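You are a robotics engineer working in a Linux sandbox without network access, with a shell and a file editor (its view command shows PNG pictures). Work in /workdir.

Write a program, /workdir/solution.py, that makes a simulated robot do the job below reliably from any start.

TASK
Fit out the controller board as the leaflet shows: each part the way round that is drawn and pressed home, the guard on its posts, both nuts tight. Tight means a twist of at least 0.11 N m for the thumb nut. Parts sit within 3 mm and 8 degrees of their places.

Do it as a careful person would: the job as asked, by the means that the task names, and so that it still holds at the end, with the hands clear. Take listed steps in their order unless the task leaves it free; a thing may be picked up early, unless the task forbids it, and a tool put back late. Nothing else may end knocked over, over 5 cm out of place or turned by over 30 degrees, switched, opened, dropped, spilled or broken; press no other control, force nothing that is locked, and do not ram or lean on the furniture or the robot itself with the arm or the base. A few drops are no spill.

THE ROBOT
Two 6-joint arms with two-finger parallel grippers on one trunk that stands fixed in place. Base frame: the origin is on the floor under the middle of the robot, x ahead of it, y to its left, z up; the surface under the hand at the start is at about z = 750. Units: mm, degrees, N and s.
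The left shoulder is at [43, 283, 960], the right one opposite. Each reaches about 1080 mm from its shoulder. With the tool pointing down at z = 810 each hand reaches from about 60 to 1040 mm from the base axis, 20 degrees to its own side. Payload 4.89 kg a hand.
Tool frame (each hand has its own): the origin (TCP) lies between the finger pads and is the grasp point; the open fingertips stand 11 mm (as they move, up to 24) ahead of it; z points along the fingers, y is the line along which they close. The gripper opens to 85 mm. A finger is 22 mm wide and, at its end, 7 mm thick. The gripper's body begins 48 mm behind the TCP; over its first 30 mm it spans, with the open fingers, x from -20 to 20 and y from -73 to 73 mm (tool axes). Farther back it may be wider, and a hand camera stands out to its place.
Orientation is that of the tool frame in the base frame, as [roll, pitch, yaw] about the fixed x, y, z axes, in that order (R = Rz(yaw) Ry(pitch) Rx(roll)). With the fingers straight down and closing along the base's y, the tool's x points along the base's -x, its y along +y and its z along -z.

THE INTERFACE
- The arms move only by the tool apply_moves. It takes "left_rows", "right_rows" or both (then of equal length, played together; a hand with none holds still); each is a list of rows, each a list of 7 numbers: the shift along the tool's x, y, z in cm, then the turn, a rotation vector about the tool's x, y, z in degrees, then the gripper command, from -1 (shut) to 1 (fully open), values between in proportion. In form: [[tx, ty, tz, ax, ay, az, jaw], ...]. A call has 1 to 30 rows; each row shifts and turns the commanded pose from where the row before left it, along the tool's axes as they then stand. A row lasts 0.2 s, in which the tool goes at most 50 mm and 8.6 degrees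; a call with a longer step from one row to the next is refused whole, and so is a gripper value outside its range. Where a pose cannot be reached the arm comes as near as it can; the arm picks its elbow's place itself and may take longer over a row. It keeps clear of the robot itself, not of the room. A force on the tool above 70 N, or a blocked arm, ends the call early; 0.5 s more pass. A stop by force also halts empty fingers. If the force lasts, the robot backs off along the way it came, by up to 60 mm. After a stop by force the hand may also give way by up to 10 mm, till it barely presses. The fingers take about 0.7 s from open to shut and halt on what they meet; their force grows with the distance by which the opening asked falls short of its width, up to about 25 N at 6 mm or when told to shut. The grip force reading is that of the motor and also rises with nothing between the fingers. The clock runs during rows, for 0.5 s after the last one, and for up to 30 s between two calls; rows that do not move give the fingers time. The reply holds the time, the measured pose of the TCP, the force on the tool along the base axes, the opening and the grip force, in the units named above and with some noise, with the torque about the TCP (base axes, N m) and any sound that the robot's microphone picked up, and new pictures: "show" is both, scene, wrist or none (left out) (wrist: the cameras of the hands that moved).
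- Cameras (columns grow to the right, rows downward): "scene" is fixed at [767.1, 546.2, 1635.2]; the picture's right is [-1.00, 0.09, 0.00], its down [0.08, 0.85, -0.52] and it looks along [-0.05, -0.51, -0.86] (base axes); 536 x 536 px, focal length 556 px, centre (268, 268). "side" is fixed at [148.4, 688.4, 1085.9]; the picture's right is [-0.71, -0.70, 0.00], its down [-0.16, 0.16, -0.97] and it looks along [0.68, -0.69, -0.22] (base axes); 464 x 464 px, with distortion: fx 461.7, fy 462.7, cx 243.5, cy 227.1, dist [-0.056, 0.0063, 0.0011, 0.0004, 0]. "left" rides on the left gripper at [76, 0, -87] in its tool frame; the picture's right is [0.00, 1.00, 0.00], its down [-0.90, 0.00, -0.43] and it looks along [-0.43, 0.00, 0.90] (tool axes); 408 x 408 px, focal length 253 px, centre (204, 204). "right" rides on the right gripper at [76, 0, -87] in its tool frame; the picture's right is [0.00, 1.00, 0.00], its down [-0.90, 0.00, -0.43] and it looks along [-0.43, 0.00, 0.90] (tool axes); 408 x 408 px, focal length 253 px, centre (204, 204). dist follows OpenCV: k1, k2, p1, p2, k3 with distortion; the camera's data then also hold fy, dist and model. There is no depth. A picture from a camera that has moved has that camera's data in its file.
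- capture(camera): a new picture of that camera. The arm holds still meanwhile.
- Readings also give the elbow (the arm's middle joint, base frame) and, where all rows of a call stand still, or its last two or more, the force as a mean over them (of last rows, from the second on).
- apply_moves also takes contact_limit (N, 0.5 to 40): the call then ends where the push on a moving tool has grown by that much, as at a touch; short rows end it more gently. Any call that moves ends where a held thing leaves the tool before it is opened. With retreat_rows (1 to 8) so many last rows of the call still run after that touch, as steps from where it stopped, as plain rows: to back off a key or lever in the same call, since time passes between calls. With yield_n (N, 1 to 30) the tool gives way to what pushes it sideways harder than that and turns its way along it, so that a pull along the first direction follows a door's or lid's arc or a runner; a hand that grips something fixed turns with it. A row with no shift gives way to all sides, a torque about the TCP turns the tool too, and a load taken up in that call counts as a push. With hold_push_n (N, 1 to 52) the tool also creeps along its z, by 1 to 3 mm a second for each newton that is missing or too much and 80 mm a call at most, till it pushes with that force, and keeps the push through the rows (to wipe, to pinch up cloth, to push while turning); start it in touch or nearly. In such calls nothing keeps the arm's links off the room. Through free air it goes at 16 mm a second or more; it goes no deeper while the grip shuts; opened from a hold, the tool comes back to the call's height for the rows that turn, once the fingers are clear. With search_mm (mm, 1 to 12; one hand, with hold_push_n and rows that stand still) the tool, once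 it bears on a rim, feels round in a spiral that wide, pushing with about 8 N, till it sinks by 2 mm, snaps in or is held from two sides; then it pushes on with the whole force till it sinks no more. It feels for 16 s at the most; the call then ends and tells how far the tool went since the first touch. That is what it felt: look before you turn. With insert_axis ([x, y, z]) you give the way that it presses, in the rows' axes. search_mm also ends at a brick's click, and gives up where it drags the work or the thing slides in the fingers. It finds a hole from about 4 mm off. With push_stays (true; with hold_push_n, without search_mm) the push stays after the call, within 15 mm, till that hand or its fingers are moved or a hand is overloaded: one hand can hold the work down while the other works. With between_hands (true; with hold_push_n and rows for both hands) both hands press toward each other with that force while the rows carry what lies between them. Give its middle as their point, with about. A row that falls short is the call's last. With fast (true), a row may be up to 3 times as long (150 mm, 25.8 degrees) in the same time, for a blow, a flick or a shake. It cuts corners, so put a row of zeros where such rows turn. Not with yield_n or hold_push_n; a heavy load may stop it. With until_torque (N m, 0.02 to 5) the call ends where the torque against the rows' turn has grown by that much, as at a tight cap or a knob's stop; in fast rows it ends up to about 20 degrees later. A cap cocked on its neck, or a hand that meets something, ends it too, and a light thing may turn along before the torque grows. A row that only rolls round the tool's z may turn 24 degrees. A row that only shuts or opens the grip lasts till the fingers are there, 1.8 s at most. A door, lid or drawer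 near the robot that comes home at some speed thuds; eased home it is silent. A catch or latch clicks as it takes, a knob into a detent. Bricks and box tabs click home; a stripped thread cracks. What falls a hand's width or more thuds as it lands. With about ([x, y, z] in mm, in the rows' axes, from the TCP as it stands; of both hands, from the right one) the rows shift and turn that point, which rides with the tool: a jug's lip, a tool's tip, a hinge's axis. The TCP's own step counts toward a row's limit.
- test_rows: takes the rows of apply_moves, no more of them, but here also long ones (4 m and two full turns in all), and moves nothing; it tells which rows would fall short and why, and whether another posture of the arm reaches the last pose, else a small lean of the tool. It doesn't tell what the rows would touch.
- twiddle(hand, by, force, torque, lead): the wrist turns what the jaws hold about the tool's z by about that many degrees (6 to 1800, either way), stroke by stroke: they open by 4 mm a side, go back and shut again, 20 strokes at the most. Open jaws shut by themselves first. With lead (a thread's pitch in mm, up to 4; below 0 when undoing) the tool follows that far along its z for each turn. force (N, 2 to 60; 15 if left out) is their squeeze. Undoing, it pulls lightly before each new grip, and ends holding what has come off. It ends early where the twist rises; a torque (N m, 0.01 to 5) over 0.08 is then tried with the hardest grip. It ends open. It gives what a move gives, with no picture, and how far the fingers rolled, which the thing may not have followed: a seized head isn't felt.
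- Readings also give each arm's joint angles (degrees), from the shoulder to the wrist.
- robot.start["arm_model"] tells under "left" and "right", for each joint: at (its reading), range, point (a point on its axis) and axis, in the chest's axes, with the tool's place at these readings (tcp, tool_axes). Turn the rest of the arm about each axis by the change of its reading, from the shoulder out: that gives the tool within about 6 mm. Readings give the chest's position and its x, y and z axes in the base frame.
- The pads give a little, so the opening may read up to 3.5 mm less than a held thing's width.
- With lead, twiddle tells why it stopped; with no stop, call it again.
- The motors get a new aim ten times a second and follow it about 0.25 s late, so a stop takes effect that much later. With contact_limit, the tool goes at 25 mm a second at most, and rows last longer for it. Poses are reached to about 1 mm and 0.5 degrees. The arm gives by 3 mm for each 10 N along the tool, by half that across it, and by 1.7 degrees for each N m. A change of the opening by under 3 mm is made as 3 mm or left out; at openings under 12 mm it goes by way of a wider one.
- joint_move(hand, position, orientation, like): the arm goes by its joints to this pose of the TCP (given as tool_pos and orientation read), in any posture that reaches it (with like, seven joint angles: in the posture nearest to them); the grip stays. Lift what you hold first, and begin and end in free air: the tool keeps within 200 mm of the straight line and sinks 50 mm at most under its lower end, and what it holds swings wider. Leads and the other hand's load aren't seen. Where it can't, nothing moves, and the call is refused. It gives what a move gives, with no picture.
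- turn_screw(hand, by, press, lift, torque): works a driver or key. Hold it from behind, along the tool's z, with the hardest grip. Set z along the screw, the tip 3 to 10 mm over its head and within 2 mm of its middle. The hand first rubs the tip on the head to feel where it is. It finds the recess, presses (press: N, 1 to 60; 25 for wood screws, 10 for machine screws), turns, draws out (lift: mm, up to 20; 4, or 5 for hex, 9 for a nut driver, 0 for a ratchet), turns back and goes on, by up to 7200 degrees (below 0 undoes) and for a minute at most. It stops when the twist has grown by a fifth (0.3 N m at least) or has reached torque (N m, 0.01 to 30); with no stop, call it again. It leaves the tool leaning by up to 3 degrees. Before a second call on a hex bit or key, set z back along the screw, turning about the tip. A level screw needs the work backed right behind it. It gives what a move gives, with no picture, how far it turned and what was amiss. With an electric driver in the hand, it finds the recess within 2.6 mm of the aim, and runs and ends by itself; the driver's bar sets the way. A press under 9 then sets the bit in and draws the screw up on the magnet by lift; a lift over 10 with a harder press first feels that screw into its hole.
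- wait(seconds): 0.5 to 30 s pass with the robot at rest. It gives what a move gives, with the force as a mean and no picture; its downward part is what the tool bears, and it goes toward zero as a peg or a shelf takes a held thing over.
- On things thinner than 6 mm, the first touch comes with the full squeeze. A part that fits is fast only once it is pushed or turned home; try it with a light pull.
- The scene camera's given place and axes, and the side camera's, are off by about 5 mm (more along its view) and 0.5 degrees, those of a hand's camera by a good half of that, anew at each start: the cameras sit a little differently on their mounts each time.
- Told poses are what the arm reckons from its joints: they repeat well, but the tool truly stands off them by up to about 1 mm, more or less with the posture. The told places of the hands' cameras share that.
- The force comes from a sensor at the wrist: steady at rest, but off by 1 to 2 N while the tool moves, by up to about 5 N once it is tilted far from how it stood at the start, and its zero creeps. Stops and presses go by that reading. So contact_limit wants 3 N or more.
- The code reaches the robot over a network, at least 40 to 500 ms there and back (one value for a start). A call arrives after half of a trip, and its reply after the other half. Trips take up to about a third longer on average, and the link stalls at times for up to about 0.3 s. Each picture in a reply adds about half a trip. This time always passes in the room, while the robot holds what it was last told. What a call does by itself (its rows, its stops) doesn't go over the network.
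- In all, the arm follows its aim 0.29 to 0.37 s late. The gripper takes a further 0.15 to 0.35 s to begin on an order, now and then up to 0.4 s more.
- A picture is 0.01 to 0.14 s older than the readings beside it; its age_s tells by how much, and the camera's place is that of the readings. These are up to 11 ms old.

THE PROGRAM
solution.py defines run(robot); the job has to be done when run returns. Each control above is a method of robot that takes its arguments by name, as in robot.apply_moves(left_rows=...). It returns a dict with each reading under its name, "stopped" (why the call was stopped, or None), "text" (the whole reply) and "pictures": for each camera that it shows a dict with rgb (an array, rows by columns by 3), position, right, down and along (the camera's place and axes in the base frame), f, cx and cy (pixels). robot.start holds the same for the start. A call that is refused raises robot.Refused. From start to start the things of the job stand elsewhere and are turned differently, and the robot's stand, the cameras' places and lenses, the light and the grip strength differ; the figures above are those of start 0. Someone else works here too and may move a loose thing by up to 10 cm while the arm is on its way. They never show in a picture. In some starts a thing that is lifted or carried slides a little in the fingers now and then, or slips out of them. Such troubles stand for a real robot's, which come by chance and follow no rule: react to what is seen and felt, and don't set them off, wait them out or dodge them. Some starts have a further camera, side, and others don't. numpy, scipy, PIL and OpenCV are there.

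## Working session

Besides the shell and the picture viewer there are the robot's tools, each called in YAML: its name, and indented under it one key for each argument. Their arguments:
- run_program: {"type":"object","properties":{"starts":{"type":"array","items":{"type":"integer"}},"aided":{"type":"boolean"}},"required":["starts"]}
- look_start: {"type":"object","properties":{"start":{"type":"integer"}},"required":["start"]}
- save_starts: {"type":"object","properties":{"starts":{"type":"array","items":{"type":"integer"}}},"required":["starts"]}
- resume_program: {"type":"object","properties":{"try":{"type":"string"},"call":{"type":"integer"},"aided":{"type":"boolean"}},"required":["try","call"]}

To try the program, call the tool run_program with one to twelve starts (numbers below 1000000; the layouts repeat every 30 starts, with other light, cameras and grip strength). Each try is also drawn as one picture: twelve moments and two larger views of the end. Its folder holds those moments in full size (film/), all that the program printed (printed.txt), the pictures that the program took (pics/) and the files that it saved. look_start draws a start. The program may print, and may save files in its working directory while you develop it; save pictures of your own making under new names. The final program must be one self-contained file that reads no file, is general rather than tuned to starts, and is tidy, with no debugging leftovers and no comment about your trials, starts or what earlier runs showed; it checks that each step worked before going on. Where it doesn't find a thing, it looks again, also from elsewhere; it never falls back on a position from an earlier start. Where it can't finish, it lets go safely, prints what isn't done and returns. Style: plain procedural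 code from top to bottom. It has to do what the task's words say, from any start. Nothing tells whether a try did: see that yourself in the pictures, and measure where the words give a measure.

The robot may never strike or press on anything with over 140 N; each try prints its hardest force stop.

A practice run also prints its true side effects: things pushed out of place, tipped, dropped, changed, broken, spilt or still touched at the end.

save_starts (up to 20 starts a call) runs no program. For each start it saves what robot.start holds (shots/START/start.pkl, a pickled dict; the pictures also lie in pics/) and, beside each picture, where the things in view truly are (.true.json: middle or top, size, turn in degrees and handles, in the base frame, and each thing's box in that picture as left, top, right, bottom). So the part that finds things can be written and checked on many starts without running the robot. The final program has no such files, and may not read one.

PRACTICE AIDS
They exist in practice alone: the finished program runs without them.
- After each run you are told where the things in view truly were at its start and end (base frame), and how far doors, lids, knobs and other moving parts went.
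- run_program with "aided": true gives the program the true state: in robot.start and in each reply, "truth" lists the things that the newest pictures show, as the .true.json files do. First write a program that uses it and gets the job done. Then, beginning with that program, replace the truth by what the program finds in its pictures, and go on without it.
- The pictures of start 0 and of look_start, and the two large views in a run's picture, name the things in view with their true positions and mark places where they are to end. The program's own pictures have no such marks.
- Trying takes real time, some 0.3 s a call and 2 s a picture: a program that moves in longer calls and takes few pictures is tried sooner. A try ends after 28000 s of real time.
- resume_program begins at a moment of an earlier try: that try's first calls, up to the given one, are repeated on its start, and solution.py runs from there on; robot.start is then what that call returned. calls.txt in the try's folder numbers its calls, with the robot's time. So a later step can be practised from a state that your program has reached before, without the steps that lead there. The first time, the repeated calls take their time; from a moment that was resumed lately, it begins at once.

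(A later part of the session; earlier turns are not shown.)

```bash
cd /workdir; cat dev/p3_vision.py
```

```text
MATERIALS = list(SWATCHES)
M = {name: i for i, name in enumerate(MATERIALS)}
CELLS, CELL_LOW, CELL_STEP = (72, 72, 20), np.array([-2.6, -2.6, 2.63]), np.array([0.0722, 0.0722, 0.15])


def hues(rgb):
    """Colours as two log ratios (red over green, yellow over blue) and log brightness."""
    return np.log(np.asarray(rgb, np.float32) + 14) @ np.float32([[1, 0.577, 1 / 3], [-1, 0.577, 1 / 3], [0, -1.155, 1 / 3]])


def colour_cells(rgb):
    h = hues(rgb)
    h[..., :2] = np.arcsinh(h[..., :2] / 0.35)
    return np.ravel_multi_index(((h - CELL_LOW) / CELL_STEP).astype(int).reshape(-1, 3).T, CELLS, mode="clip").astype(np.int32)


def colour_table():
    """For each colour cell and material: how likely that material looks like this. Light changes saturation more than hue."""
    cells = ((np.indices(CELLS).reshape(3, -1).T + 0.5) * CELL_STEP + CELL_LOW).astype(np.float32)
    cells[:, :2] = 0.35 * np.sinh(cells[:, :2])
    table = np.zeros((len(cells), len(MATERIALS)), np.float32)
    for m, name in enumerate(MATERIALS):
        swatches = hues([list(bytes.fromhex(s)) for s in SWATCHES[name].split()])
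        for s in swatches:
            strength = np.hypot(s[0], s[1])
            spread = np.array([0.032 + 0.14 * strength, 0.032 + 0.016 * strength, 0.22]) * (3, 4, 1.5) ** np.full(3, name == "other")
            off = (cells - s) @ (spin(EZ * np.arctan2(s[1], s[0])) / spread).astype(np.float32)
            table[:, m] += (1 + np.einsum("ij,ij->i", off, off) / 4) ** -3.5 / spread.prod() / len(swatches)
    return table + 0.004 * table.mean(1, keepdims=True) + 1e-3


def solid(items, spacing=1.5):
    """A model made of boxes (x0, x1, y0, y1, z0, z1, material) and upright cylinders (the same, then "round")."""
    spans = np.array([item[:6] for item in items], float).reshape(-1, 3, 2)
    shape = SimpleNamespace(lo=spans.min(2), hi=spans.max(2), material=np.array([M[item[6]] for item in items]),
                            round=np.array([len(item) > 7 for item in items]), spans=spans.reshape(-1, 6))
    shape.middle = (shape.lo.min(0) + shape.hi.max(0)) / 2
    shape.corners = np.stack([np.where(c, shape.hi, shape.lo) for c in np.ndindex(2, 2, 2)], 1)
    points, tangents, owners = [], [], []
    for k, (lo, hi) in enumerate(zip(shape.lo, shape.hi)):
        if shape.round[k]:
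            r = (hi[0] - lo[0]) / 2
            a = np.linspace(0, 2 * np.pi, max(8, int(2 * np.pi * r / spacing)), endpoint=False)
            ring = np.column_stack([np.cos(a), np.sin(a), 0 * a])
            for z in (lo[2], hi[2]):
                points.append(ring * r + [*(lo[:2] + hi[:2]) / 2, z])
                tangents.append(np.cross(EZ, ring))
        else:
            for a in range(3):
                count = min(int((hi[a] - lo[a]) / spacing), 40)
                for u in (lo, hi):
                    for v in (lo, hi):
                        p = np.empty((count, 3))
                        p[:, a] = lo[a] + (np.arange(count) + 1) / (count + 1) * (hi[a] - lo[a])
                        p[:, a - 1], p[:, a - 2] = u[a - 1], v[a - 2]
                        points.append(p)
                        tangents.append(np.tile(np.eye(3)[a], (count, 1)))
        owners += [k] * (sum(map(len, points)) - len(owners))
    points, tangents, owners = np.vstack(points), np.vstack(tangents), np.array(owners)
    shape.hull = np.vstack([points[shape.round[owners]], *shape.corners[~shape.round]])
    shape.radius = np.linalg.norm(shape.hull - shape.middle, axis=1).max()
    crisp = ~np.isin(shape.material[owners], [M["pins"], M["table"], M["pad"]])
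    shape.points, shape.tangents, shape.owners = points[crisp], tangents[crisp], owners[crisp]
    return shape


def pierce(shape, which, o, d):
    """Depth, box and face of the first hit on the chosen boxes, for rays from o along d in the model's frame."""
    step = (1 / np.where(np.abs(d) < 1e-9, 1e-9, d)).T.astype(np.float32)[:, None, :]
    a = (shape.lo[which] - o).T.astype(np.float32)[:, :, None] * step
    b = (shape.hi[which] - o).T.astype(np.float32)[:, :, None] * step
    enter, leave = np.minimum(a, b), np.maximum(a, b)
    for i in np.nonzero(shape.round[which])[0]:
        lo, hi = shape.lo[which[i]], shape.hi[which[i]]
        c, r = ((lo + hi) / 2 - o)[:2], (hi[0] - lo[0]) / 2
        flat = (d[:, :2] ** 2).sum(1) + 1e-12
        mid = d[:, :2] @ c / flat
        half = mid**2 - (c @ c - r * r) / flat
        half = np.where(half > 0, np.sqrt(np.abs(half)), -1)
        enter[:2, i], leave[:2, i] = mid - half, mid + half
    t = enter.max(0)
    t[(t > leave.min(0)) | (t < 0)] = np.inf
    first, each = t.argmin(0), np.arange(len(d))
    return t[first, each], which[first], enter[:, first, each].argmax(0)


def cast(shape, T, origin, rays):
    """Depth, material and face of the first hit of each ray on a model that stands at T (inf, -1, -1: none)."""
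    depth, which, face = pierce(shape, np.arange(len(shape.lo)), (origin - T[:3, 3]) @ T[:3, :3], rays @ T[:3, :3])
    hit = np.isfinite(depth)
    return depth, np.where(hit, shape.material[which], -1), np.where(hit, face, -1)


def fingers(width):
    t, w = tip(width), width / 2
    items = []
    for s in (1, -1):
        items += [(-11.7, 11.7, s * (w - 0.6), s * (w + 7.5), t - 38, t + 0.6, "pad"), (-9, 9, s * (w + 6), s * (w + 14), t - 42, t - 5, "pad"),
                  (-20, 20, s * (w - 2), s * (w + 33), t - 75, t - 37, "pad")]
    return solid(items + [(-20, 20, -76, 76, -100, -48, "pad")], 50)


def make_view(picture, camera, gain=1):
    rgb = np.asarray(picture["rgb"])
    view = SimpleNamespace(rgb=rgb, f=picture["f"], size=rgb.shape[0], camera=camera)
    image = cv2.GaussianBlur(rgb.astype(np.float32), (0, 0), 0.6)
    level = cv2.GaussianBlur(image.max(2), (0, 0), 3)[:, :, None] + 25
    view.gx, view.gy = cv2.Scharr(image, -1, 1, 0) / 32 / level, cv2.Scharr(image, -1, 0, 1) / 32 / level
    view.colour = colour_cells((image + 14) * gain - 14)
    rough = cv2.GaussianBlur(np.sqrt((view.gx**2 + view.gy**2).sum(2)), (0, 0), 1.2)
    view.rough = np.clip((rough - 2 * np.median(rough) - 0.012) / 0.03, 0, 1).ravel()
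    view.depth, view.material = np.full(view.size**2, 1e4, np.float32), np.full(view.size**2, M["other"], np.int8)
    return view


def project(view, points):
    p = (points - view.camera[:3, 3]) @ view.camera[:3, :3]
    return p[..., :2] / np.maximum(p[..., 2:], 1) * view.f + (view.size - 1) / 2


def depth_of(view, points):
    return (points - view.camera[:3, 3]) @ view.camera[:3, 2]


def rays_of(view, pixels):
    flat = (pixels - (view.size - 1) / 2) / view.f
    return np.column_stack([flat, np.ones(len(flat))]) @ view.camera[:3, :3].T


def cell_of(view, pixels):
    """Indices into a flattened picture; what lies outside falls on its border."""
    p = np.clip(np.rint(pixels), 0, view.size - 1).astype(np.int32)
    return p[..., 1] * view.size + p[..., 0]


def paint(view, scene):
    """A copy of the view that also expects these things (model and pose) in its picture."""
    view = SimpleNamespace(**vars(view))
    depth, material = view.depth.reshape(view.size, -1).copy(), view.material.reshape(view.size, -1).copy()
    for shape, T in scene:
        corners, o = carry(T, shape.corners), carry(inv(T), view.camera[:3, 3])
        uv, ahead = project(view, corners), depth_of(view, corners)
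        for k in np.nonzero(ahead.max(1) > 1)[0]:
            (u0, v0), (u1, v1) = np.clip([uv[k].min(0), uv[k].max(0) + 2], 0, view.size).astype(int)
            if u0 < u1 and v0 < v1:
                grid = np.mgrid[v0:v1, u0:u1].reshape(2, -1)[::-1].T
                t = pierce(shape, np.array([k]), o, rays_of(view, grid) @ T[:3, :3])[0].reshape(v1 - v0, u1 - u0)
                material[v0:v1, u0:u1][t < depth[v0:v1, u0:u1]] = shape.material[k]
                np.minimum(t, depth[v0:v1, u0:u1], out=depth[v0:v1, u0:u1])
    depth[[0, -1]] = depth[:, [0, -1]] = 0
    view.depth, view.material = depth.ravel(), material.ravel()
    row, likely = view.colour * len(MATERIALS), S.likely.ravel()
    usual = np.max([likely[row + np.roll(view.material, d)] for d in (0, 2, -2, 2 * view.size, -2 * view.size)], 0)
    smooth = sum(cv2.erode((material == M[name]).astype(np.uint8), np.ones((9, 9))) for name in ("mat", "table")).ravel()
    view.usual = np.log(usual * (1 - 0.85 * smooth * view.rough) + 0.07 * S.likeliest[view.colour])
    return view


def evidence(view, cells, material, depth):
    """How much better these pixels fit the given materials than what was expected there (0 where that would be hidden)."""
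    gain = S.log_likely[view.colour[cells], material] - view.usual[cells]
    return gain * (view.depth[cells] > depth - 1.5)


def surface(view, shape, T, pitch):
    """Points of the model that the camera sees, one for each pitch x pitch mm, with their materials."""
    eye, middle = view.camera[:3, 3], carry(T, shape.middle)
    frame = axes(middle - eye, view.camera[:3, 0] + 0.4 * view.camera[:3, 1])
    flat = (carry(T, shape.hull) - eye) @ frame
    flat = flat[:, :2] / np.maximum(flat[:, 2:], 5) * np.linalg.norm(middle - eye) / pitch
    lo, hi = np.floor(flat.min(0)), np.ceil(flat.max(0))
    grid = np.mgrid[lo[0]:hi[0] + 1, lo[1]:hi[1] + 1].reshape(2, -1).T * pitch
    rays = middle - eye + grid @ frame[:, :2].T
    depth, material, _ = cast(shape, T, eye, rays)
    hit = material >= 0
    return eye + rays[hit] * depth[hit, None], material[hit]


def match(views, shape, T, shifts=np.zeros((1, 3)), pitch=1.0):
    """The colour evidence (mm2, mean over the views) for the model at T, for each of the shifts."""
    total, middle = np.zeros(len(shifts)), carry(T, shape.middle)
    for view in views:
        points, material = surface(view, shape, T, pitch)
        moved = project(view, middle + shifts) - project(view, middle)
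        depth = depth_of(view, points) + (shifts @ view.camera[:3, 2])[:, None]
        total += evidence(view, cell_of(view, project(view, points) + moved[:, None]), material, depth).sum(1)
    return total * pitch**2 / len(views)


def outline(view, shape, T):
    """The model's edges that show in a picture: points and tangents in its frame, and the materials on their two sides."""
    eye = view.camera[:3, 3]
    o = carry(inv(T), eye)
    points, tangents, owners = [shape.points], [shape.tangents], [shape.owners]
    for k in np.nonzero(shape.round)[0]:
        lo, hi = shape.lo[k], shape.hi[k]
        c, r = (lo + hi) / 2 * (1, 1, 0), (hi[0] - lo[0]) / 2
        away = o * (1, 1, 0) - c
        if np.linalg.norm(away) > 1.2 * r:
            z = np.arange(lo[2] + 1, hi[2] - 0.5, 1.5)[:, None] * EZ
            for s in (1, -1):
                points.append(c + r * spin(EZ * s * np.arccos(r / np.linalg.norm(away))) @ unit(away) + z)
                tangents.append(np.tile(EZ, (len(z), 1)))
                owners.append(np.full(len(z), k))
    points, tangents, owners = np.vstack(points), np.vstack(tangents), np.concatenate(owners)
    world = carry(T, points)
    uv, depth = project(view, world), depth_of(view, world)
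    along = project(view, carry(T, points + tangents)) - uv
    length = np.linalg.norm(along, axis=1)
    keep = np.nonzero((depth > 25) & (uv.min(1) > 3) & (uv.max(1) < view.size - 4) & (length * depth > 0.3 * view.f)
                      & (view.depth[cell_of(view, uv)] > depth - 1.5))[0]
    normal = along[keep] @ [[0, 1], [-1, 0]] / length[keep, None]
    three = np.vstack([uv[keep] - normal, uv[keep] + normal, uv[keep]])
    hit, material, face = (a.reshape(3, -1).T for a in cast(shape, T, eye, rays_of(view, three)))
    sides = np.where(material < 0, view.material[cell_of(view, three)].reshape(3, -1).T, material)[:, :2]
    good = (hit[:, 2] > depth[keep] - 0.3) & ((material[:, 0] != material[:, 1]) | (face[:, 0] != face[:, 1])) & (sides != M["pad"]).all(1)
    keep = keep[good]
    return SimpleNamespace(points=points[keep], tangents=tangents[keep], owners=owners[keep], sides=sides[good], own=material[good, :2] >= 0)


def profiles(view, shape, T, reach):
    """For each edge point that shows: how its offset (px) changes as the model shifts and turns, the picture's contrast
    along a line across the edge, and how well each spot on that line would do as this edge."""
    C, edges = view.camera, outline(view, shape, T)
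    world = carry(T, edges.points)
    if not len(world):
        return world, world, np.zeros((0, 2 * reach + 5)), np.zeros((0, 2 * reach + 1))
    uv = project(view, world)
    along = project(view, carry(T, edges.points + edges.tangents)) - uv
    normal = along @ [[0, 1], [-1, 0]] / np.linalg.norm(along, axis=1, keepdims=True)
    grid = (uv[:, None] + np.arange(-reach - 2, reach + 3)[None, :, None] * normal[:, None]).astype(np.float32)
    gx, gy = cv2.remap(view.gx, grid, None, cv2.INTER_LINEAR), cv2.remap(view.gy, grid, None, cv2.INTER_LINEAR)
    nx, ny = normal.T.astype(np.float32)[:, :, None, None]
    across = np.sqrt(((gx * nx + gy * ny) ** 2).sum(2))
    sharp = np.maximum(across - 0.7 * np.sqrt(((gy * nx - gx * ny) ** 2).sum(2)) - 0.008, 0)[:, 2:-2]
    peak = (across[:, 2:-2] >= across[:, 1:-3]) & (across[:, 2:-2] > across[:, 3:-1])
    colour = view.colour[cell_of(view, grid)]
    fits = [np.maximum(S.plausible[c, edges.sides[:, i, None]], 0.5 * ~edges.own[:, i, None]) for i, c in enumerate((colour[:, :-4], colour[:, 4:]))]
    local = carry(inv(C), world)
    slope = np.column_stack([normal, -(normal * local[:, :2]).sum(1) / local[:, 2]]) * view.f / local[:, 2:]
    return world, slope @ C[:3, :3].T, across, peak * sharp / (sharp + 0.04) * fits[0] * fits[1]


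def seek(view, shape, T, reach):
    """For each edge point: its place, how its offset changes with the place, the offset to the picture's edge, a weight."""
    whole = int(np.ceil(reach))
    points, slope, across, worth = profiles(view, shape, T, whole)
    best = (worth * np.exp(-0.5 * (np.arange(-whole, whole + 1) / reach * 1.5) ** 2)).argmax(1)
    each = np.arange(len(points))
    a, b, c = (across[each, best + k] for k in (1, 2, 3))
    offset = best - whole + np.clip(0.5 * (a - c) / np.minimum(a - 2 * b + c, -1e-6), -0.5, 0.5)
    return points, slope, offset, worth[each, best] / (1 + (offset / reach * 2.5) ** 2) ** 2


def vote(views, shape, T, shifts, reach=14):
    """T moved by that one of the shifts which lays the most of the model's edges on edges in the pictures."""
    total = -0.01 * np.linalg.norm(shifts, axis=1)
    for view in views:
        points, slope, _, worth = profiles(view, shape, T, reach)
        worth = np.pad(worth, ((0, 0), (2, 2)))
        worth = np.maximum(worth, 0.55 * (np.roll(worth, 1, 1) + np.roll(worth, -1, 1)))
        total += np.take_along_axis(worth, np.clip(np.rint(slope @ shifts.T).astype(int) + reach + 2, 0, 2 * reach + 4), 1).sum(0)
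    return shifted(T, shifts[total.argmax()])


def nudged(T, centre, step):
    """T moved by step[:3] and turned about centre by step[3:] (base axes)."""
    R = spin(step[3:])
    return pose(centre + step[:3] - R @ centre, R) @ T


def stiffness(R, shifts, turns):
    """What holds a fit to its start, from how far (mm, degrees) it may stray along and about these axes."""
    both = np.kron(np.eye(2), R)
    return both @ np.diag(np.r_[shifts, np.radians(turns)] ** -2.0) @ both.T


def refine(views, shape, T, reaches=(6, 5, 4, 3, 2.5, 2, 1.5), stiff=np.diag([0.02] * 3 + [3.0] * 3)):
    """Fits the model's edges to the pictures; stiff holds it to where it began. Gives the pose and the share of edges met."""
    start, share = T, 0.0
    for reach in reaches:
        centre = carry(T, shape.middle)
        away = np.r_[centre - carry(start, shape.middle), rotvec(T[:3, :3] @ start[:3, :3].T)]
        A, b, weights = stiff.copy(), -stiff @ away, []
        for view in views:
            points, slope, offset, weight = seek(view, shape, T, reach)
            J = np.hstack([slope, np.cross(points - centre, slope)])
            A, b = A + J.T @ (J * weight[:, None]), b + J.T @ (weight * offset)
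            weights.append(weight)
        T = nudged(T, centre, np.linalg.solve(A + np.diag([0.3] * 3 + [40] * 3), b))
        share = np.concatenate(weights).sum() / (sum(map(len, weights)) + 10)
    return T, share


def lattice(reach, step, directions=np.eye(3)[:2]):
    ticks = np.arange(-reach, reach + step / 2, step)
    return np.stack(np.meshgrid(*[ticks] * len(directions)), -1).reshape(-1, len(directions)) @ directions


def calibrate(hand, views, K):
    """Fits the seat of a hand's camera and the kit's place together, from several pictures of the board."""
    A, b = np.diag([0.002, 0.002, 0.05, 0.03, 0.03, 0.03]), np.zeros(6)
    for view in views:
        C = view.camera[:3, :3]
        across = axes(K[:3, 3] - view.camera[:3, 3], C[:, 0])[:, :2].T
        shifts = lattice(36, 3, across)
        J = np.hstack([across, -across @ C])
        A, b = A + J.T @ J, b + J.T @ across @ shifts[match([view], S.board, K, shifts, 3.5).argmax()]
    step = np.linalg.solve(A, b)
    K, S.mount[hand] = shifted(K, step[:3]), S.mount[hand] @ pose(step[3:])
    stiff = np.diag([0.001, 0.001, 0.001, 3e7, 3e7, 10, 0.1, 0.1, 0.1, 3e4, 3e4, 3e4])
    for reach in (10, 9, 8, 7, 6, 5, 4, 4, 3, 3, 2, 2, 1.5):
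        off = inv(S.told_mount) @ S.mount[hand]
        A, b = stiff.copy(), -stiff @ np.r_[0, 0, 0, rotvec(K[:3, :3])[:2], 0, off[:3, 3], rotvec(off[:3, :3])]
        shares = []
        for view in views:
            C = view.camera = view.tool @ S.mount[hand]
            points, slope, offset, weight = seek(view, S.kit, K, reach)
            J = np.hstack([slope, np.cross(points - K[:3, 3], slope), -slope @ C[:3, :3], -np.cross(points - C[:3, 3], slope) @ C[:3, :3]])
            A, b = A + J.T @ (J * weight[:, None]), b + J.T @ (weight * offset)
            shares.append(weight.sum() / (len(weight) + 10))
        step = np.linalg.solve(A, b) * (1.5 if reach > 2 else 1)
        K, S.mount[hand] = nudged(K, K[:3, 3], step[:6]), S.mount[hand] @ pose(step[6:9], spin(step[9:]))
    return K, np.array(shares)


def white_balance(views):
    """A camera's colour gains: the sockets and holders are a neutral grey."""
    grey = np.vstack([view.rgb[cv2.erode((view.material.reshape(view.size, -1) == M["black"]).astype(np.uint8), np.ones((5, 5))) > 0] for view in views])
    levels = np.log(grey + 14.0)
    return np.exp(np.clip(np.median(levels.mean(1, keepdims=True) - levels, 0), -0.15, 0.15)).astype(np.float32)


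def find_kit(view):
    """The kit's rough pose from an overview: where the green board lies on its mat. None if it does not show."""
    x, y = np.mgrid[300:1200:4, -600:700:4]
    cells = cell_of(view, project(view, np.stack([x, y, 0 * x + MAT_HEIGHT + 6], -1)))
    best = (60, None)
    for yaw in range(-45, 46, 3):
        local = np.moveaxis(np.mgrid[-360:361:4, -360:361:4], 0, -1) @ turn(EZ, yaw)[:2, :2]
        board = (np.abs(local) < (65, 110)).all(2)
        mat = (np.abs(local + (20, 0)) < (100, 323)).all(2) & ~board
        score = sum(cv2.filter2D(np.maximum(evidence(view, cells, M[name], 2), -1).astype(np.float32), -1, mask * np.float32(worth),
                                 borderType=cv2.BORDER_CONSTANT) for name, mask, worth in (("pcb", board, 0.1), ("mat", mat, 0.04)))
        i = score.argmax()
        if score.flat[i] > best[0]:
            best = (score.flat[i], pose([x.flat[i], y.flat[i], MAT_HEIGHT], turn(EZ, yaw)))
    return best[1]


def shows(view, points):
    """Whether these places are in the picture and clear of the fingers."""
    cells = cell_of(view, project(view, points))
    return (view.depth[cells] > 0) & (view.material[cells] != M["pad"])


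def resting_turns(kind):
    """The ways that a part can lie on a flat surface."""
    if kind in ROUND:
        return [axes(EZ, EX), axes(-EZ, EX)] + [turn(EZ, yaw) @ turn(EY, tilt) for tilt in (30, 90) for yaw in range(0, 360, 30)]
    if kind == "guard":
        return [turn(EZ, yaw) for yaw in range(0, 180, 6)]
    ups = [up for up in UPS[kind] if kind not in SYMMETRIC or up[0] + up[1] >= 0]
    return [turn(EZ, yaw) @ axes(up, (0.6, 0.7, 0.5)).T for up in ups for yaw in range(0, 360, 20)]


def levelled(kind, T):
    """The pose turned about the part's middle so that it rests on its nearest face."""
    up = min((T[:3, :3] @ unit(up) for up in UPS[kind]), key=lambda up: angle(up, EZ))
    return nudged(T, carry(T, S.shape[kind].middle), np.r_[0, 0, 0, unit(np.cross(up, EZ) + 1e-12) * np.radians(angle(up, EZ))])


def ground(places):
    """The height of the kit under these places."""
    top = np.mean(places, 0) + 5000 * EZ
    rays = places - top
    return top[2] + np.minimum(cast(S.kit, S.K, top, rays)[0], 1.01) * rays[:, 2]


def climb(views, shape, T):
    """Turns and shifts the model by ever smaller steps for as long as its colours fit better."""
    best = -np.inf
    for swing, step in ((14, 2.0), (7, 1.0)):
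        shifts = lattice(step, step, np.eye(3))
        for _ in range(4):
            tries = [nudged(T, carry(T, shape.middle), np.r_[0, 0, 0, axis * np.radians(swing)]) for axis in (0 * EX, EX, -EX, EY, -EY, EZ, -EZ)]
            scores = np.array([match(views, shape, U, shifts, shape.radius / 10) for U in tries])
            i, j = np.unravel_index(scores.argmax(), scores.shape)
            if scores[i, j] <= best:
                break
            best, T = scores[i, j], shifted(tries[i], shifts[j])
        best = -np.inf
    return T


def sunk(kind, T):
    """How deep a part at T would reach into the table, the mat or the board."""
    x, y, z = carry(inv(S.K) @ T, S.shape[kind].hull).T
    floor = -4 + 4 * ((np.abs(x + 20) < 96) & (np.abs(y) < 314)) + 12.6 * ((np.abs(x) < 62) & (np.abs(y) < 107))
    return (floor - z).max()


def rate(views, kind, T, share):
    """A fit: colours and edges together, about 1 for a part that is really there."""
    colour = match(views, S.shape[kind], T)[0] / USUAL_EVIDENCE[kind]
    score = np.sqrt(max(colour + 0.1, 0.001) * share / 0.4) * np.interp(sunk(kind, T), [3, 6], [1, 0.6])
    return SimpleNamespace(kind=kind, T=T, share=share, colour=colour, score=score)


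def polish(views, kind, T):
    """Fits a part freely from near T."""
    shape = S.shape[kind]
    T = refine(views, shape, T, (6, 5, 4))[0]
    return rate(views, kind, *refine(views, shape, vote(views, shape, T, lattice(3, 0.75, np.eye(3))), (3, 2.5, 2, 1.5)))


def best_starts(views, kind, poses, shifts, count):
    """Those of the poses, each at its best shift, whose colours fit best and that differ from each other."""
    shape, tries, chosen = S.shape[kind], [], []
    for T in poses:
        scores = match(views[:3], shape, T, shifts, shape.radius / 8)
        tries.append((scores.max(), shifted(T, shifts[scores.argmax()])))
    for _, T in sorted(tries, key=lambda entry: -entry[0]):
        if len(chosen) < count and all(apart(kind, T, U) > 35 for U in chosen):
            chosen.append(T)
    return [climb(views[:3], shape, T) for T in chosen]


def search(views, kind, place, reach=9, guesses=()):
    """The best fit of a part that lies about at this place. In doubt it is taken to rest on a face, and to be upright."""
    shape = S.shape[kind]
    floor = ground(place + lattice(8, 8))
    low = max(floor.min(), S.K[2, 3]) + 8 * (kind == "guard")
    shifts = np.vstack([lattice(reach, 3) + z * EZ for z in np.arange(-3, max(6, min(floor.max() - low, 12)), 4)])
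    poses = [pose([*(place - R @ shape.middle)[:2], low - (shape.hull @ R[2]).min()], R) for R in resting_turns(kind)]
    fits = [polish(views, kind, T) for T in [*guesses, *best_starts(views, kind, poses, shifts, 5)]]
    T = max(fits, key=lambda fit: fit.score).T
    if kind not in SYMMETRIC:
        fits.append(polish(views, kind, nudged(T, carry(T, shape.middle), np.r_[0, 0, 0, T[:3, 0 if kind in ROUND else 2] * np.pi])))
    best = max(fits, key=lambda fit: fit.score * (1 + 0.04 * fit.T[2, 2] * (kind in ROUND)))
    flat = rate(views, kind, *refine(views, shape, levelled(kind, best.T), (3, 2.5, 2, 1.5), stiffness(np.eye(3), (7, 7, 7), (0.03, 0.03, 30))))
    return flat if flat.score > 0.95 * best.score else best


def apart(kind, T, U):
    """The angle between two poses of a part, leaving out turns that make no difference to it."""
    if kind in ROUND:
        return angle(T[:3, 2], U[:3, 2])
    return min(np.degrees(np.linalg.norm(rotvec(T[:3, :3].T @ U[:3, :3] @ turn(EZ, a)))) for a in (0, 180)[:1 + (kind in SYMMETRIC)])


def nearest_views(views, place):
    seen = [view for view in views if shows(view, place + lattice(8, 8)).mean() > 0.7]
    return sorted(seen, key=lambda view: np.linalg.norm(view.camera[:3, 3] - place))[:4]


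def likely_places(views, kind, count):
    """Places where the colours of this kind of part gather and nothing known explains them."""
    x, y = np.mgrid[AREA[0]:AREA[1]:2, AREA[2]:AREA[3]:2]
    plane = carry(S.K, np.stack([x, y, 8.0 + 8 * (kind == "guard") + 13 * ((np.abs(x) < 65) & (np.abs(y) < 110))], -1))
    mixed = S.log_likely[:, S.shape[kind].material[0]]
    total, count_seen = np.zeros(x.shape, np.float32), np.full(x.shape, 0.3, np.float32)
    for view in views:
        cells, seen = cell_of(view, project(view, plane)), shows(view, plane)
        total += seen * np.maximum(mixed[view.colour[cells]] - view.usual[cells], 0)
        count_seen += seen
    heat = cv2.GaussianBlur(total / count_seen, (0, 0), S.shape[kind].radius / (3.5 if kind == "guard" else 5))
    places = []
    while len(places) < count and heat.max() > 0.03:
        i = heat.argmax()
        places.append(plane.reshape(-1, 3)[i])
        heat[np.hypot(x - x.flat[i], y - y.flat[i]) < S.shape[kind].radius * 1.1] = -9
    return places


def detect(views, wanted):
    """Finds the wanted parts (a list of kinds) in these views, the surest first."""
    wanted, found = list(wanted), []
    for bar, extra, kinds in ((0.5, 0, ["guard"]), (0.7, 0, PARTS), (0.55, 1, PARTS), (0.35, 3, PARTS)):
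        fits = []
        for kind in [kind for kind in kinds if kind in wanted]:
            for place in likely_places(views, kind, wanted.count(kind) + extra):
                near = nearest_views(views, place)
                if near:
                    fits.append(search(near, kind, place, 15 if kind == "guard" else 9))
        fresh = []
        for fit in sorted(fits, key=lambda fit: -fit.score):
            if fit.score > bar and fit.kind in wanted and not any(overlap(fit, other) for other in found + fresh):
                wanted.remove(fit.kind)
                fresh.append(fit)
        found += fresh
        if not wanted:
            break
        views = [paint(view, [(S.shape[fit.kind], fit.T) for fit in fresh]) for view in views]
    return found


def boxes_of(part):
    return blocks(S.shape[part.kind].spans, part.T)


def middle_of(part):
    return carry(part.T, S.shape[part.kind].middle)


def overlap(a, b):
    return gaps(boxes_of(a), boxes_of(b)).min() < (-6 if a.kind in ROUND or b.kind in ROUND else -2.5)


def prepare():
    S.likely = colour_table()
    S.likeliest = S.likely.max(1)
    S.log_likely = np.log(S.likely + 0.04 * S.likeliest[:, None])
    S.plausible = 0.15 + 0.85 * S.likely / (S.likely + 0.015 * S.likeliest[:, None])
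    S.shape = {kind: solid(items) for kind, items in PARTS.items()}
    S.board, S.bench, S.kit = solid(BOARD, 2), solid(BENCH, 4), solid(BENCH + BOARD, 3)
    S.leaflet = solid([(0, 200, -280, 170, -10, 330, "pad")], 200)
```

```bash
cd /workdir; cat dev/p4_motion.py dev/p5_find.py
```

```text
class Setback(Exception):
    """A step did not work out."""


def tool(hand):
    return read_pose(S.last, hand)


def opening(hand):
    return S.last[hand + "_width"]


def move(hand, path=(), jaw=None, still=1, show=None, **options):
    """Takes a hand through these poses and lets it settle. Gives the reason of a stop, if there was one."""
    S.jaw[hand] = float(np.clip(S.jaw[hand] if jaw is None else jaw, 0, 85))
    T, rows = tool(hand), []
    for U in path:
        step, T = inv(T) @ U, U
        rows.append([*step[:3, 3] / 10, *np.degrees(rotvec(step[:3, :3]))])
    rows = [[*map(float, row), S.jaw[hand] / 42.5 - 1] for row in rows + [[0] * 6] * still]
    for i in range(0, len(rows), 30):
        if show and i + 30 >= len(rows):
            options["show"] = show
        S.last = S.robot.apply_moves(**{hand + "_rows": rows[i:i + 30]}, **options)
        S.snaps += any(words.startswith("heard") and "snap" in words for words in S.last["text"].splitlines())
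        if S.last["stopped"]:
            break
    return S.last["stopped"]


def slide(hand, goal, step=10, **options):
    return move(hand, line(hand, tool(hand), goal, step, 6), **options)


def creep(hand, goal, limit):
    """Goes straight to the goal by ever shorter steps. Says whether it met that much force on the way."""
    start, left = tool(hand), [0.0]
    distance = np.linalg.norm(goal[:3, 3] - start[:3, 3])
    while left[-1] < distance:
        left.append(left[-1] + np.clip(left[-1] / 6, 1.1, 4))
    path = [shifted(goal, (start - goal)[:3, 3] * rest / left[-1]) for rest in left[-2::-1]]
    return bool(move(hand, path, contact_limit=limit))


def home_in(hand, goal, point):
    """Meets a near pose closely, as judged at this point of the tool. The arm ignores tiny steps, so each try comes from further up."""
    for _ in range(3):
        above = shifted(goal, 2.5 * EZ)
        move(hand, line(hand, tool(hand), above, 5, 3) + [above, goal])
        if np.linalg.norm((carry(tool(hand), point) - carry(goal, point))[:2]) < 0.4:
            return


def backed(T, distance):
    return shifted(T, -distance * T[:3, 2])


def lying(*leave_out):
    return [part for part in S.parts if not any(part is other for other in (*leave_out, *S.held.values()))]


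def hand_boxes(hand, T):
    """The hand at T with what it holds, as boxes."""
    own = blocks(hand_spans(max(opening(hand), S.jaw[hand]), min(opening(hand), 85 if S.held[hand] else S.jaw[hand])), T)
    part = S.held[hand]
    return own if part is None else np.vstack([own, blocks(S.shape[part.kind].spans, T @ part.in_hand)])


def room(*leave_out):
    """All that stands on the table, as boxes: the kit, the leaflet, the things behind it and the parts."""
    boxes = [blocks(S.kit.spans, S.K), blocks(S.leaflet.spans, S.K @ LEAFLET), blocks(BEYOND, S.K)]
    return np.vstack(boxes + [boxes_of(part) for part in lying(*leave_out)])


def around(hand):
    """All that this hand has to keep clear of."""
    return np.vstack([room(), hand_boxes(OTHER[hand], tool(OTHER[hand]))])


def clearance(hand, path, obstacles):
    """How near the hand comes to the obstacles along these poses (below 0 also where the arm cannot reach)."""
    here = tool(hand)
    if not all(reachable(hand, T, 6, 176) or np.abs((T - here) @ np.diag([200, 200, 200, 1])).max() < 21 for T in path):
        return -99
    return gaps(spread(hand_boxes(hand, np.eye(4)), np.array(path)).reshape(-1, 15), obstacles, 13).min()


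def route(hand, A, B, obstacles, heights=(0, 70, 100, 140, 190)):
    """A free way from A to B: straight if it can be, else up, across and down. None if there is none."""
    tight = [min(6, clearance(hand, [T], obstacles) - 1) for T in (A, B)]
    for height in heights if min(tight) > -4 else ():
        for lean in range(3 if height else 1):
            rises = [max(0, S.K[2, 3] + height - T[2, 3]) * bool(height) for T in (A, B)]
            a, b = [shifted(T, rise * (EZ, EZ - 0.6 * EX, -T[:3, 2])[lean]) for T, rise in zip((A, B), rises)]
            legs = [(A, a, tight[0]), (a, b, 12 if any(rises) else min(tight)), (b, B, tight[1])]
            legs = [leg for leg in legs if not np.allclose(leg[0], leg[1])]
            if all(clearance(hand, line(hand, T, U, 10, 5), obstacles) > margin for T, U, margin in legs):
                return [V for T, U, margin in legs for V in line(hand, T, U, 45 if margin > 5 else 20) + [U]][:-1]
    return None


def detour(hand, A, B, obstacles):
    """A free way from A to B through a pose of ease over the kit, feeling out a way up from either end. None if there is none."""
    hub, dice, halves = pose([S.K[0, 3] - 130, S.K[1, 3] / 2 + SIDE[hand] * 120, 930], DOWN), np.random.default_rng(int(S.last["time"])), []
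    for T in (A, B):
        for attempt in range(40):
            via = nudged(T, T[:3, 3], min(attempt / 8, 1) * dice.normal([-15, 10 * SIDE[hand], 35, 0, 0, 0], [20, 20, 15, 0.15, 0.15, 0.3]))
            first = route(hand, T, via, obstacles, [0])
            second = None if first is None else route(hand, via, hub, obstacles, [0, 100, 170])
            if second is not None:
                halves.append([T, *first, via, *second])
                break
    return halves[0][1:] + [hub] + halves[1][::-1] if len(halves) == 2 else None


def travel(hand, goal, jaw=None, show=None):
    """Brings a hand to the goal through free air."""
    S.jaw[hand] = S.jaw[hand] if jaw is None else jaw
    obstacles = around(hand)
    if opening(hand) > S.jaw[hand] + 5 and not S.held[hand] and clearance(hand, [goal], obstacles) < 7:
        move(hand, still=2)
    path = route(hand, tool(hand), goal, obstacles)
    path = detour(hand, tool(hand), goal, obstacles) if path is None else path
    if path is None:
        raise Setback(f"the {hand} hand finds no free way")
    stop = move(hand, path, show=show)
    if stop:
        raise Setback(f"the {hand} hand was stopped: {stop}")
    if np.linalg.norm(tool(hand)[:3, 3] - goal[:3, 3]) > 6:
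        raise Setback(f"the {hand} hand fell short")


def withdraw(hand, distance):
    """Draws a hand back along its fingers, as far as the arm's reach allows."""
    while distance > 15 and not reachable(hand, backed(tool(hand), distance), 9, 180):
        distance -= 5
    slide(hand, backed(tool(hand), distance), 8)


def rest_pose(hand, work=(0, 0, 0)):
    """Where a hand waits: on its own side, and well away from the place where the other one works."""
    side = SIDE[hand]
    return pose([S.K[0, 3] - 190, side * max(400 + side * S.K[1, 3] / 2, side * work[1] + 300, side * tool(OTHER[hand])[1, 3] + 250), 950], DOWN)


def rest(hand, work=(0, 0, 0)):
    goal = rest_pose(hand, work)
    off = tool(hand)[:3, 3] - goal[:3, 3]
    if max(abs(off[0]), abs(off[2]), -SIDE[hand] * off[1]) > 10:
        travel(hand, goal)


def snap(hand):
    """The hand camera's present view, with the fingers and the other hand masked."""
    if hand not in S.last["pictures"]:
        S.last = {**S.last, **S.robot.capture(camera=hand)}
    view = make_view(S.last["pictures"][hand], tool(hand) @ S.mount[hand], S.gain[hand])
    view.tool = tool(hand)
    return paint(view, [(fingers(opening(h)), tool(h)) for h in HANDS])


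def viewpoint(hand, goal, pivot):
    """The goal pose, leaned back about the pivot and raised as far as reach and room demand, with a cost for that."""
    obstacles = around(hand)
    across = np.cross(pivot - (60, SIDE[hand] * 420, 0), EZ)
    for rise, lean in sorted(((r, a) for r in range(0, 61, 12) for a in range(0, 41, 5)), key=sum):
        T = shifted(nudged(goal, pivot, np.r_[0, 0, 0, unit(across) * np.radians(lean)]), rise * EZ)
        if reachable(hand, T, 22) and clearance(hand, [T], obstacles) > 10:
            return rise + lean, T
    return 150, None


def look(hand, poses):
    """Views from these poses, as far as the hand gets there."""
    views = []
    for T in poses:
        if T is not None:
            travel(hand, T, show="wrist")
            views.append(snap(hand))
    return views


def camera_over(hand, place, yaw, offset):
    """The upright tool pose, turned by yaw on the kit, that puts the camera at this offset from a place."""
    R = S.K[:3, :3] @ turn(EZ, yaw)
    return pose(place + R @ offset - R @ DOWN @ S.mount[hand][:3, 3], R @ DOWN)


def with_kit(view, parts=()):
    return paint(view, [(S.kit, S.K), (S.leaflet, S.K @ LEAFLET)] + [(S.shape[part.kind], part.T) for part in parts])
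def camera_pose(picture):
    return pose(picture["position"], np.column_stack([picture[name] for name in ("right", "down", "along")]))


def start(robot):
    S.robot, S.last, S.parts, S.K, S.snaps, S.lost = robot, robot.start, [], None, 0, True
    S.jaw, S.held = dict.fromkeys(HANDS, 85.0), dict.fromkeys(HANDS)
    S.told_mount = inv(tool("left")) @ camera_pose(S.last["pictures"]["left"])
    S.mount, S.gain = dict.fromkeys(HANDS, S.told_mount), dict.fromkeys(HANDS, 1)
    prepare()


def locate_kit():
    """Finds the kit in the overview, or from above with a hand's camera."""
    picture = S.last["pictures"]["scene"]
    S.K = find_kit(paint(make_view(picture, camera_pose(picture)), []))
    for hand in HANDS:
        if S.K is None:
            slide(hand, pose([680, SIDE[hand] * 120, 1100], DOWN), 45, show="wrist")
            S.K = find_kit(snap(hand))
            slide(hand, pose([550, SIDE[hand] * 400, 1050], DOWN), 45)
    if S.K is None:
        raise Setback("the board was not found")


def calibrate_hand(hand):
    """Looks at the board from all round, to learn how this hand's camera sits and just where the kit is."""
    rest(OTHER[hand])
    for height in (95, 120, 145):
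        poses = []
        for yaw, x, y, tilt in ((140, 0, 40, 0), (75, 0, 20, 0), (20, 0, 0, 25), (0, -30, 0, 0), (-75, 0, -20, 0), (-140, 0, -40, 0)):
            place = carry(S.K, [x, y, 0])
            poses.append(viewpoint(hand, pose(place + height * EZ, S.K[:3, :3] @ turn(EZ, yaw) @ turn(EY, -tilt) @ DOWN), place)[1])
        views = look(hand, poses)
        S.K, shares = calibrate(hand, views, S.K)
        note("calibrated", hand, S.K[:3, 3], (inv(S.told_mount) @ S.mount[hand])[:3, 3], shares)
        if np.median(shares) > 0.2:
            S.gain[hand] = white_balance([with_kit(view) for view in views])
            note("gain", S.gain[hand])
            return
        S.mount[hand] = S.told_mount
    raise Setback(f"the {hand} camera does not make out the board")


def follow_kit(views, place, shape):
    """Brings the pose of the kit, and of all that lies on it, into line with what these views show round a place."""
    held = [(S.shape[part.kind], tool(hand) @ part.in_hand) for hand, part in S.held.items() if part]
    views = [paint(with_kit(view, lying()), held) for view in views]
    for reach in (4, 12):
        K = vote(views, shape, S.K, lattice(reach, 0.8), 3 * reach + 2)
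        K, share = refine(views, shape, K, (3, 2.5, 2, 1.5), stiffness(np.eye(3), (3, 3, 0.5), (0.02, 0.02, 0.1)))
        if share > 0.24:
            break
    local, level = carry(inv(S.K), place), turn(EZ, np.degrees(rotvec(K[:3, :3])[2]))
    if share < 0.28 or np.linalg.norm(carry(K, local) - place) > 1: note("kit", carry(K, local) - place, np.degrees(rotvec(K[:3, :3] @ S.K[:3, :3].T)), round(share, 2))
    if share > 0.24:
        K = pose(carry(K, local) - level @ local, level)
        for part in lying():
            part.T = K @ inv(S.K) @ part.T
        S.K = K
    return share > 0.24


def survey(thorough):
    """Flies over the kit and finds all parts that are not yet fitted. A thorough survey goes further out, and lower."""
    S.tag = "survey"
    views = []
    for hand in HANDS:
        rest(OTHER[hand])
        move(hand, jaw=85)
        rows = range(-440, 481, 57) if thorough else range(-340, 381, 80)
        places = [carry(S.K, [(-90, 30)[i % 2] if thorough else -35, y, 0]) for i, y in enumerate(rows)]
        places = [place for place in places if (place[1] > 20) == (hand == "left")][::SIDE[hand]]
        offset = [-30, 0, 165 if thorough else 200]
        views += look(hand, [viewpoint(hand, camera_over(hand, place, -90 * SIDE[hand], offset), place)[1] for place in places])
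    S.parts, S.lost = [part for part in S.parts if part.fitted], False
    follow_kit(sorted(views, key=lambda view: np.linalg.norm((view.camera - S.K)[:3, 3]))[:3], S.K[:3, 3], S.kit)
    wanted = list(ORDER)
    for part in S.parts:
        wanted.remove(part.kind)
    for part in detect([with_kit(view, S.parts) for view in views], wanted):
        part.fitted, part.tries = False, 0
        S.parts.append(part)
    note("surveyed", "missing", len(ORDER) - len(S.parts), [(part.kind, middle_of(part).round().tolist(), round(float(part.score), 2)) for part in S.parts if not part.fitted])
    save_state("state" if len(wanted) == len(ORDER) else "later")


def inspect(part):
    """Measures from close by how a loose part lies, and its neighbours with it."""
    S.tag = "inspect " + part.kind
    place, options = middle_of(part), []
    hand = "left" if place[1] > 20 else "right"
    rest(OTHER[hand], place)
    S.jaw[hand] = 85
    for yaw, cost in ((-90 * SIDE[hand], 0), (0, 5), (90 * SIDE[hand], 10), (150, 15), (-150, 15)):
        if not options or min(option[0] for option in options) > cost + 15:
            spots = [viewpoint(hand, camera_over(hand, place, yaw, offset), place) for offset in ((-10, 50, 122), (-10, -50, 122), (-85, 0, 122))]
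            options.append((cost + sum(spot[0] for spot in spots), [spot[1] for spot in spots]))
    views = look(hand, min(options, key=lambda option: option[0])[1])
    if len(views) < 2:
        raise Setback(f"the {part.kind} cannot be seen from close by")
    follow_kit(views, place, S.kit)
    for other in lying(part):
        if not other.fitted and np.linalg.norm(middle_of(other) - place) < 60 + S.shape[other.kind].radius:
            fit = polish([with_kit(view, lying(other)) for view in views], other.kind, other.T)
            if fit.score > 0.55:
                other.T = fit.T
    views = [with_kit(view, lying(part)) for view in views]
    fit = search(views, part.kind, middle_of(part), guesses=[part.T])
    note("inspect", part.kind, hand, middle_of(fit), "moved", middle_of(fit) - middle_of(part), round(apart(part.kind, fit.T, part.T), 1), "tilt", round(angle(fit.T[:3, 2], EZ), 1), "score", round(fit.score, 2), round(fit.share, 2), truth_near(middle_of(fit)))
    remember(views, fit)
    if fit.score < 0.45:
        forget(part)
        raise Setback(f"the {part.kind} is not where it was")
    part.T = fit.T


def forget(part):
    S.parts, S.lost = [other for other in S.parts if other is not part], True


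def glance(view, part, T, shifts, give):
    """The part's fit in one view, near T: across the line of sight it is free, along it and in its turns it gives but little."""
    shape = S.shape[part.kind]
    sight = axes(carry(T, shape.middle) - view.camera[:3, 3], view.tool[:3, 1])
    view = with_kit(view, lying(part))
    U = vote([view], shape, T, shifts @ sight.T)
    fit = rate([view], part.kind, *refine([view], shape, U, (3, 2.5, 2, 1.5), stiffness(sight, (2, 2, 0.1), (give, 0.2, 0.2))))
    fit.off = np.linalg.norm(middle_of(fit) - carry(T, shape.middle))
    note("glance", part.kind, (middle_of(fit) - carry(T, shape.middle)) @ view.tool[:3, :3], round(apart(part.kind, fit.T, T), 1), "score", round(fit.score, 2), round(fit.share, 2))
    remember([view], fit)
    return fit
```

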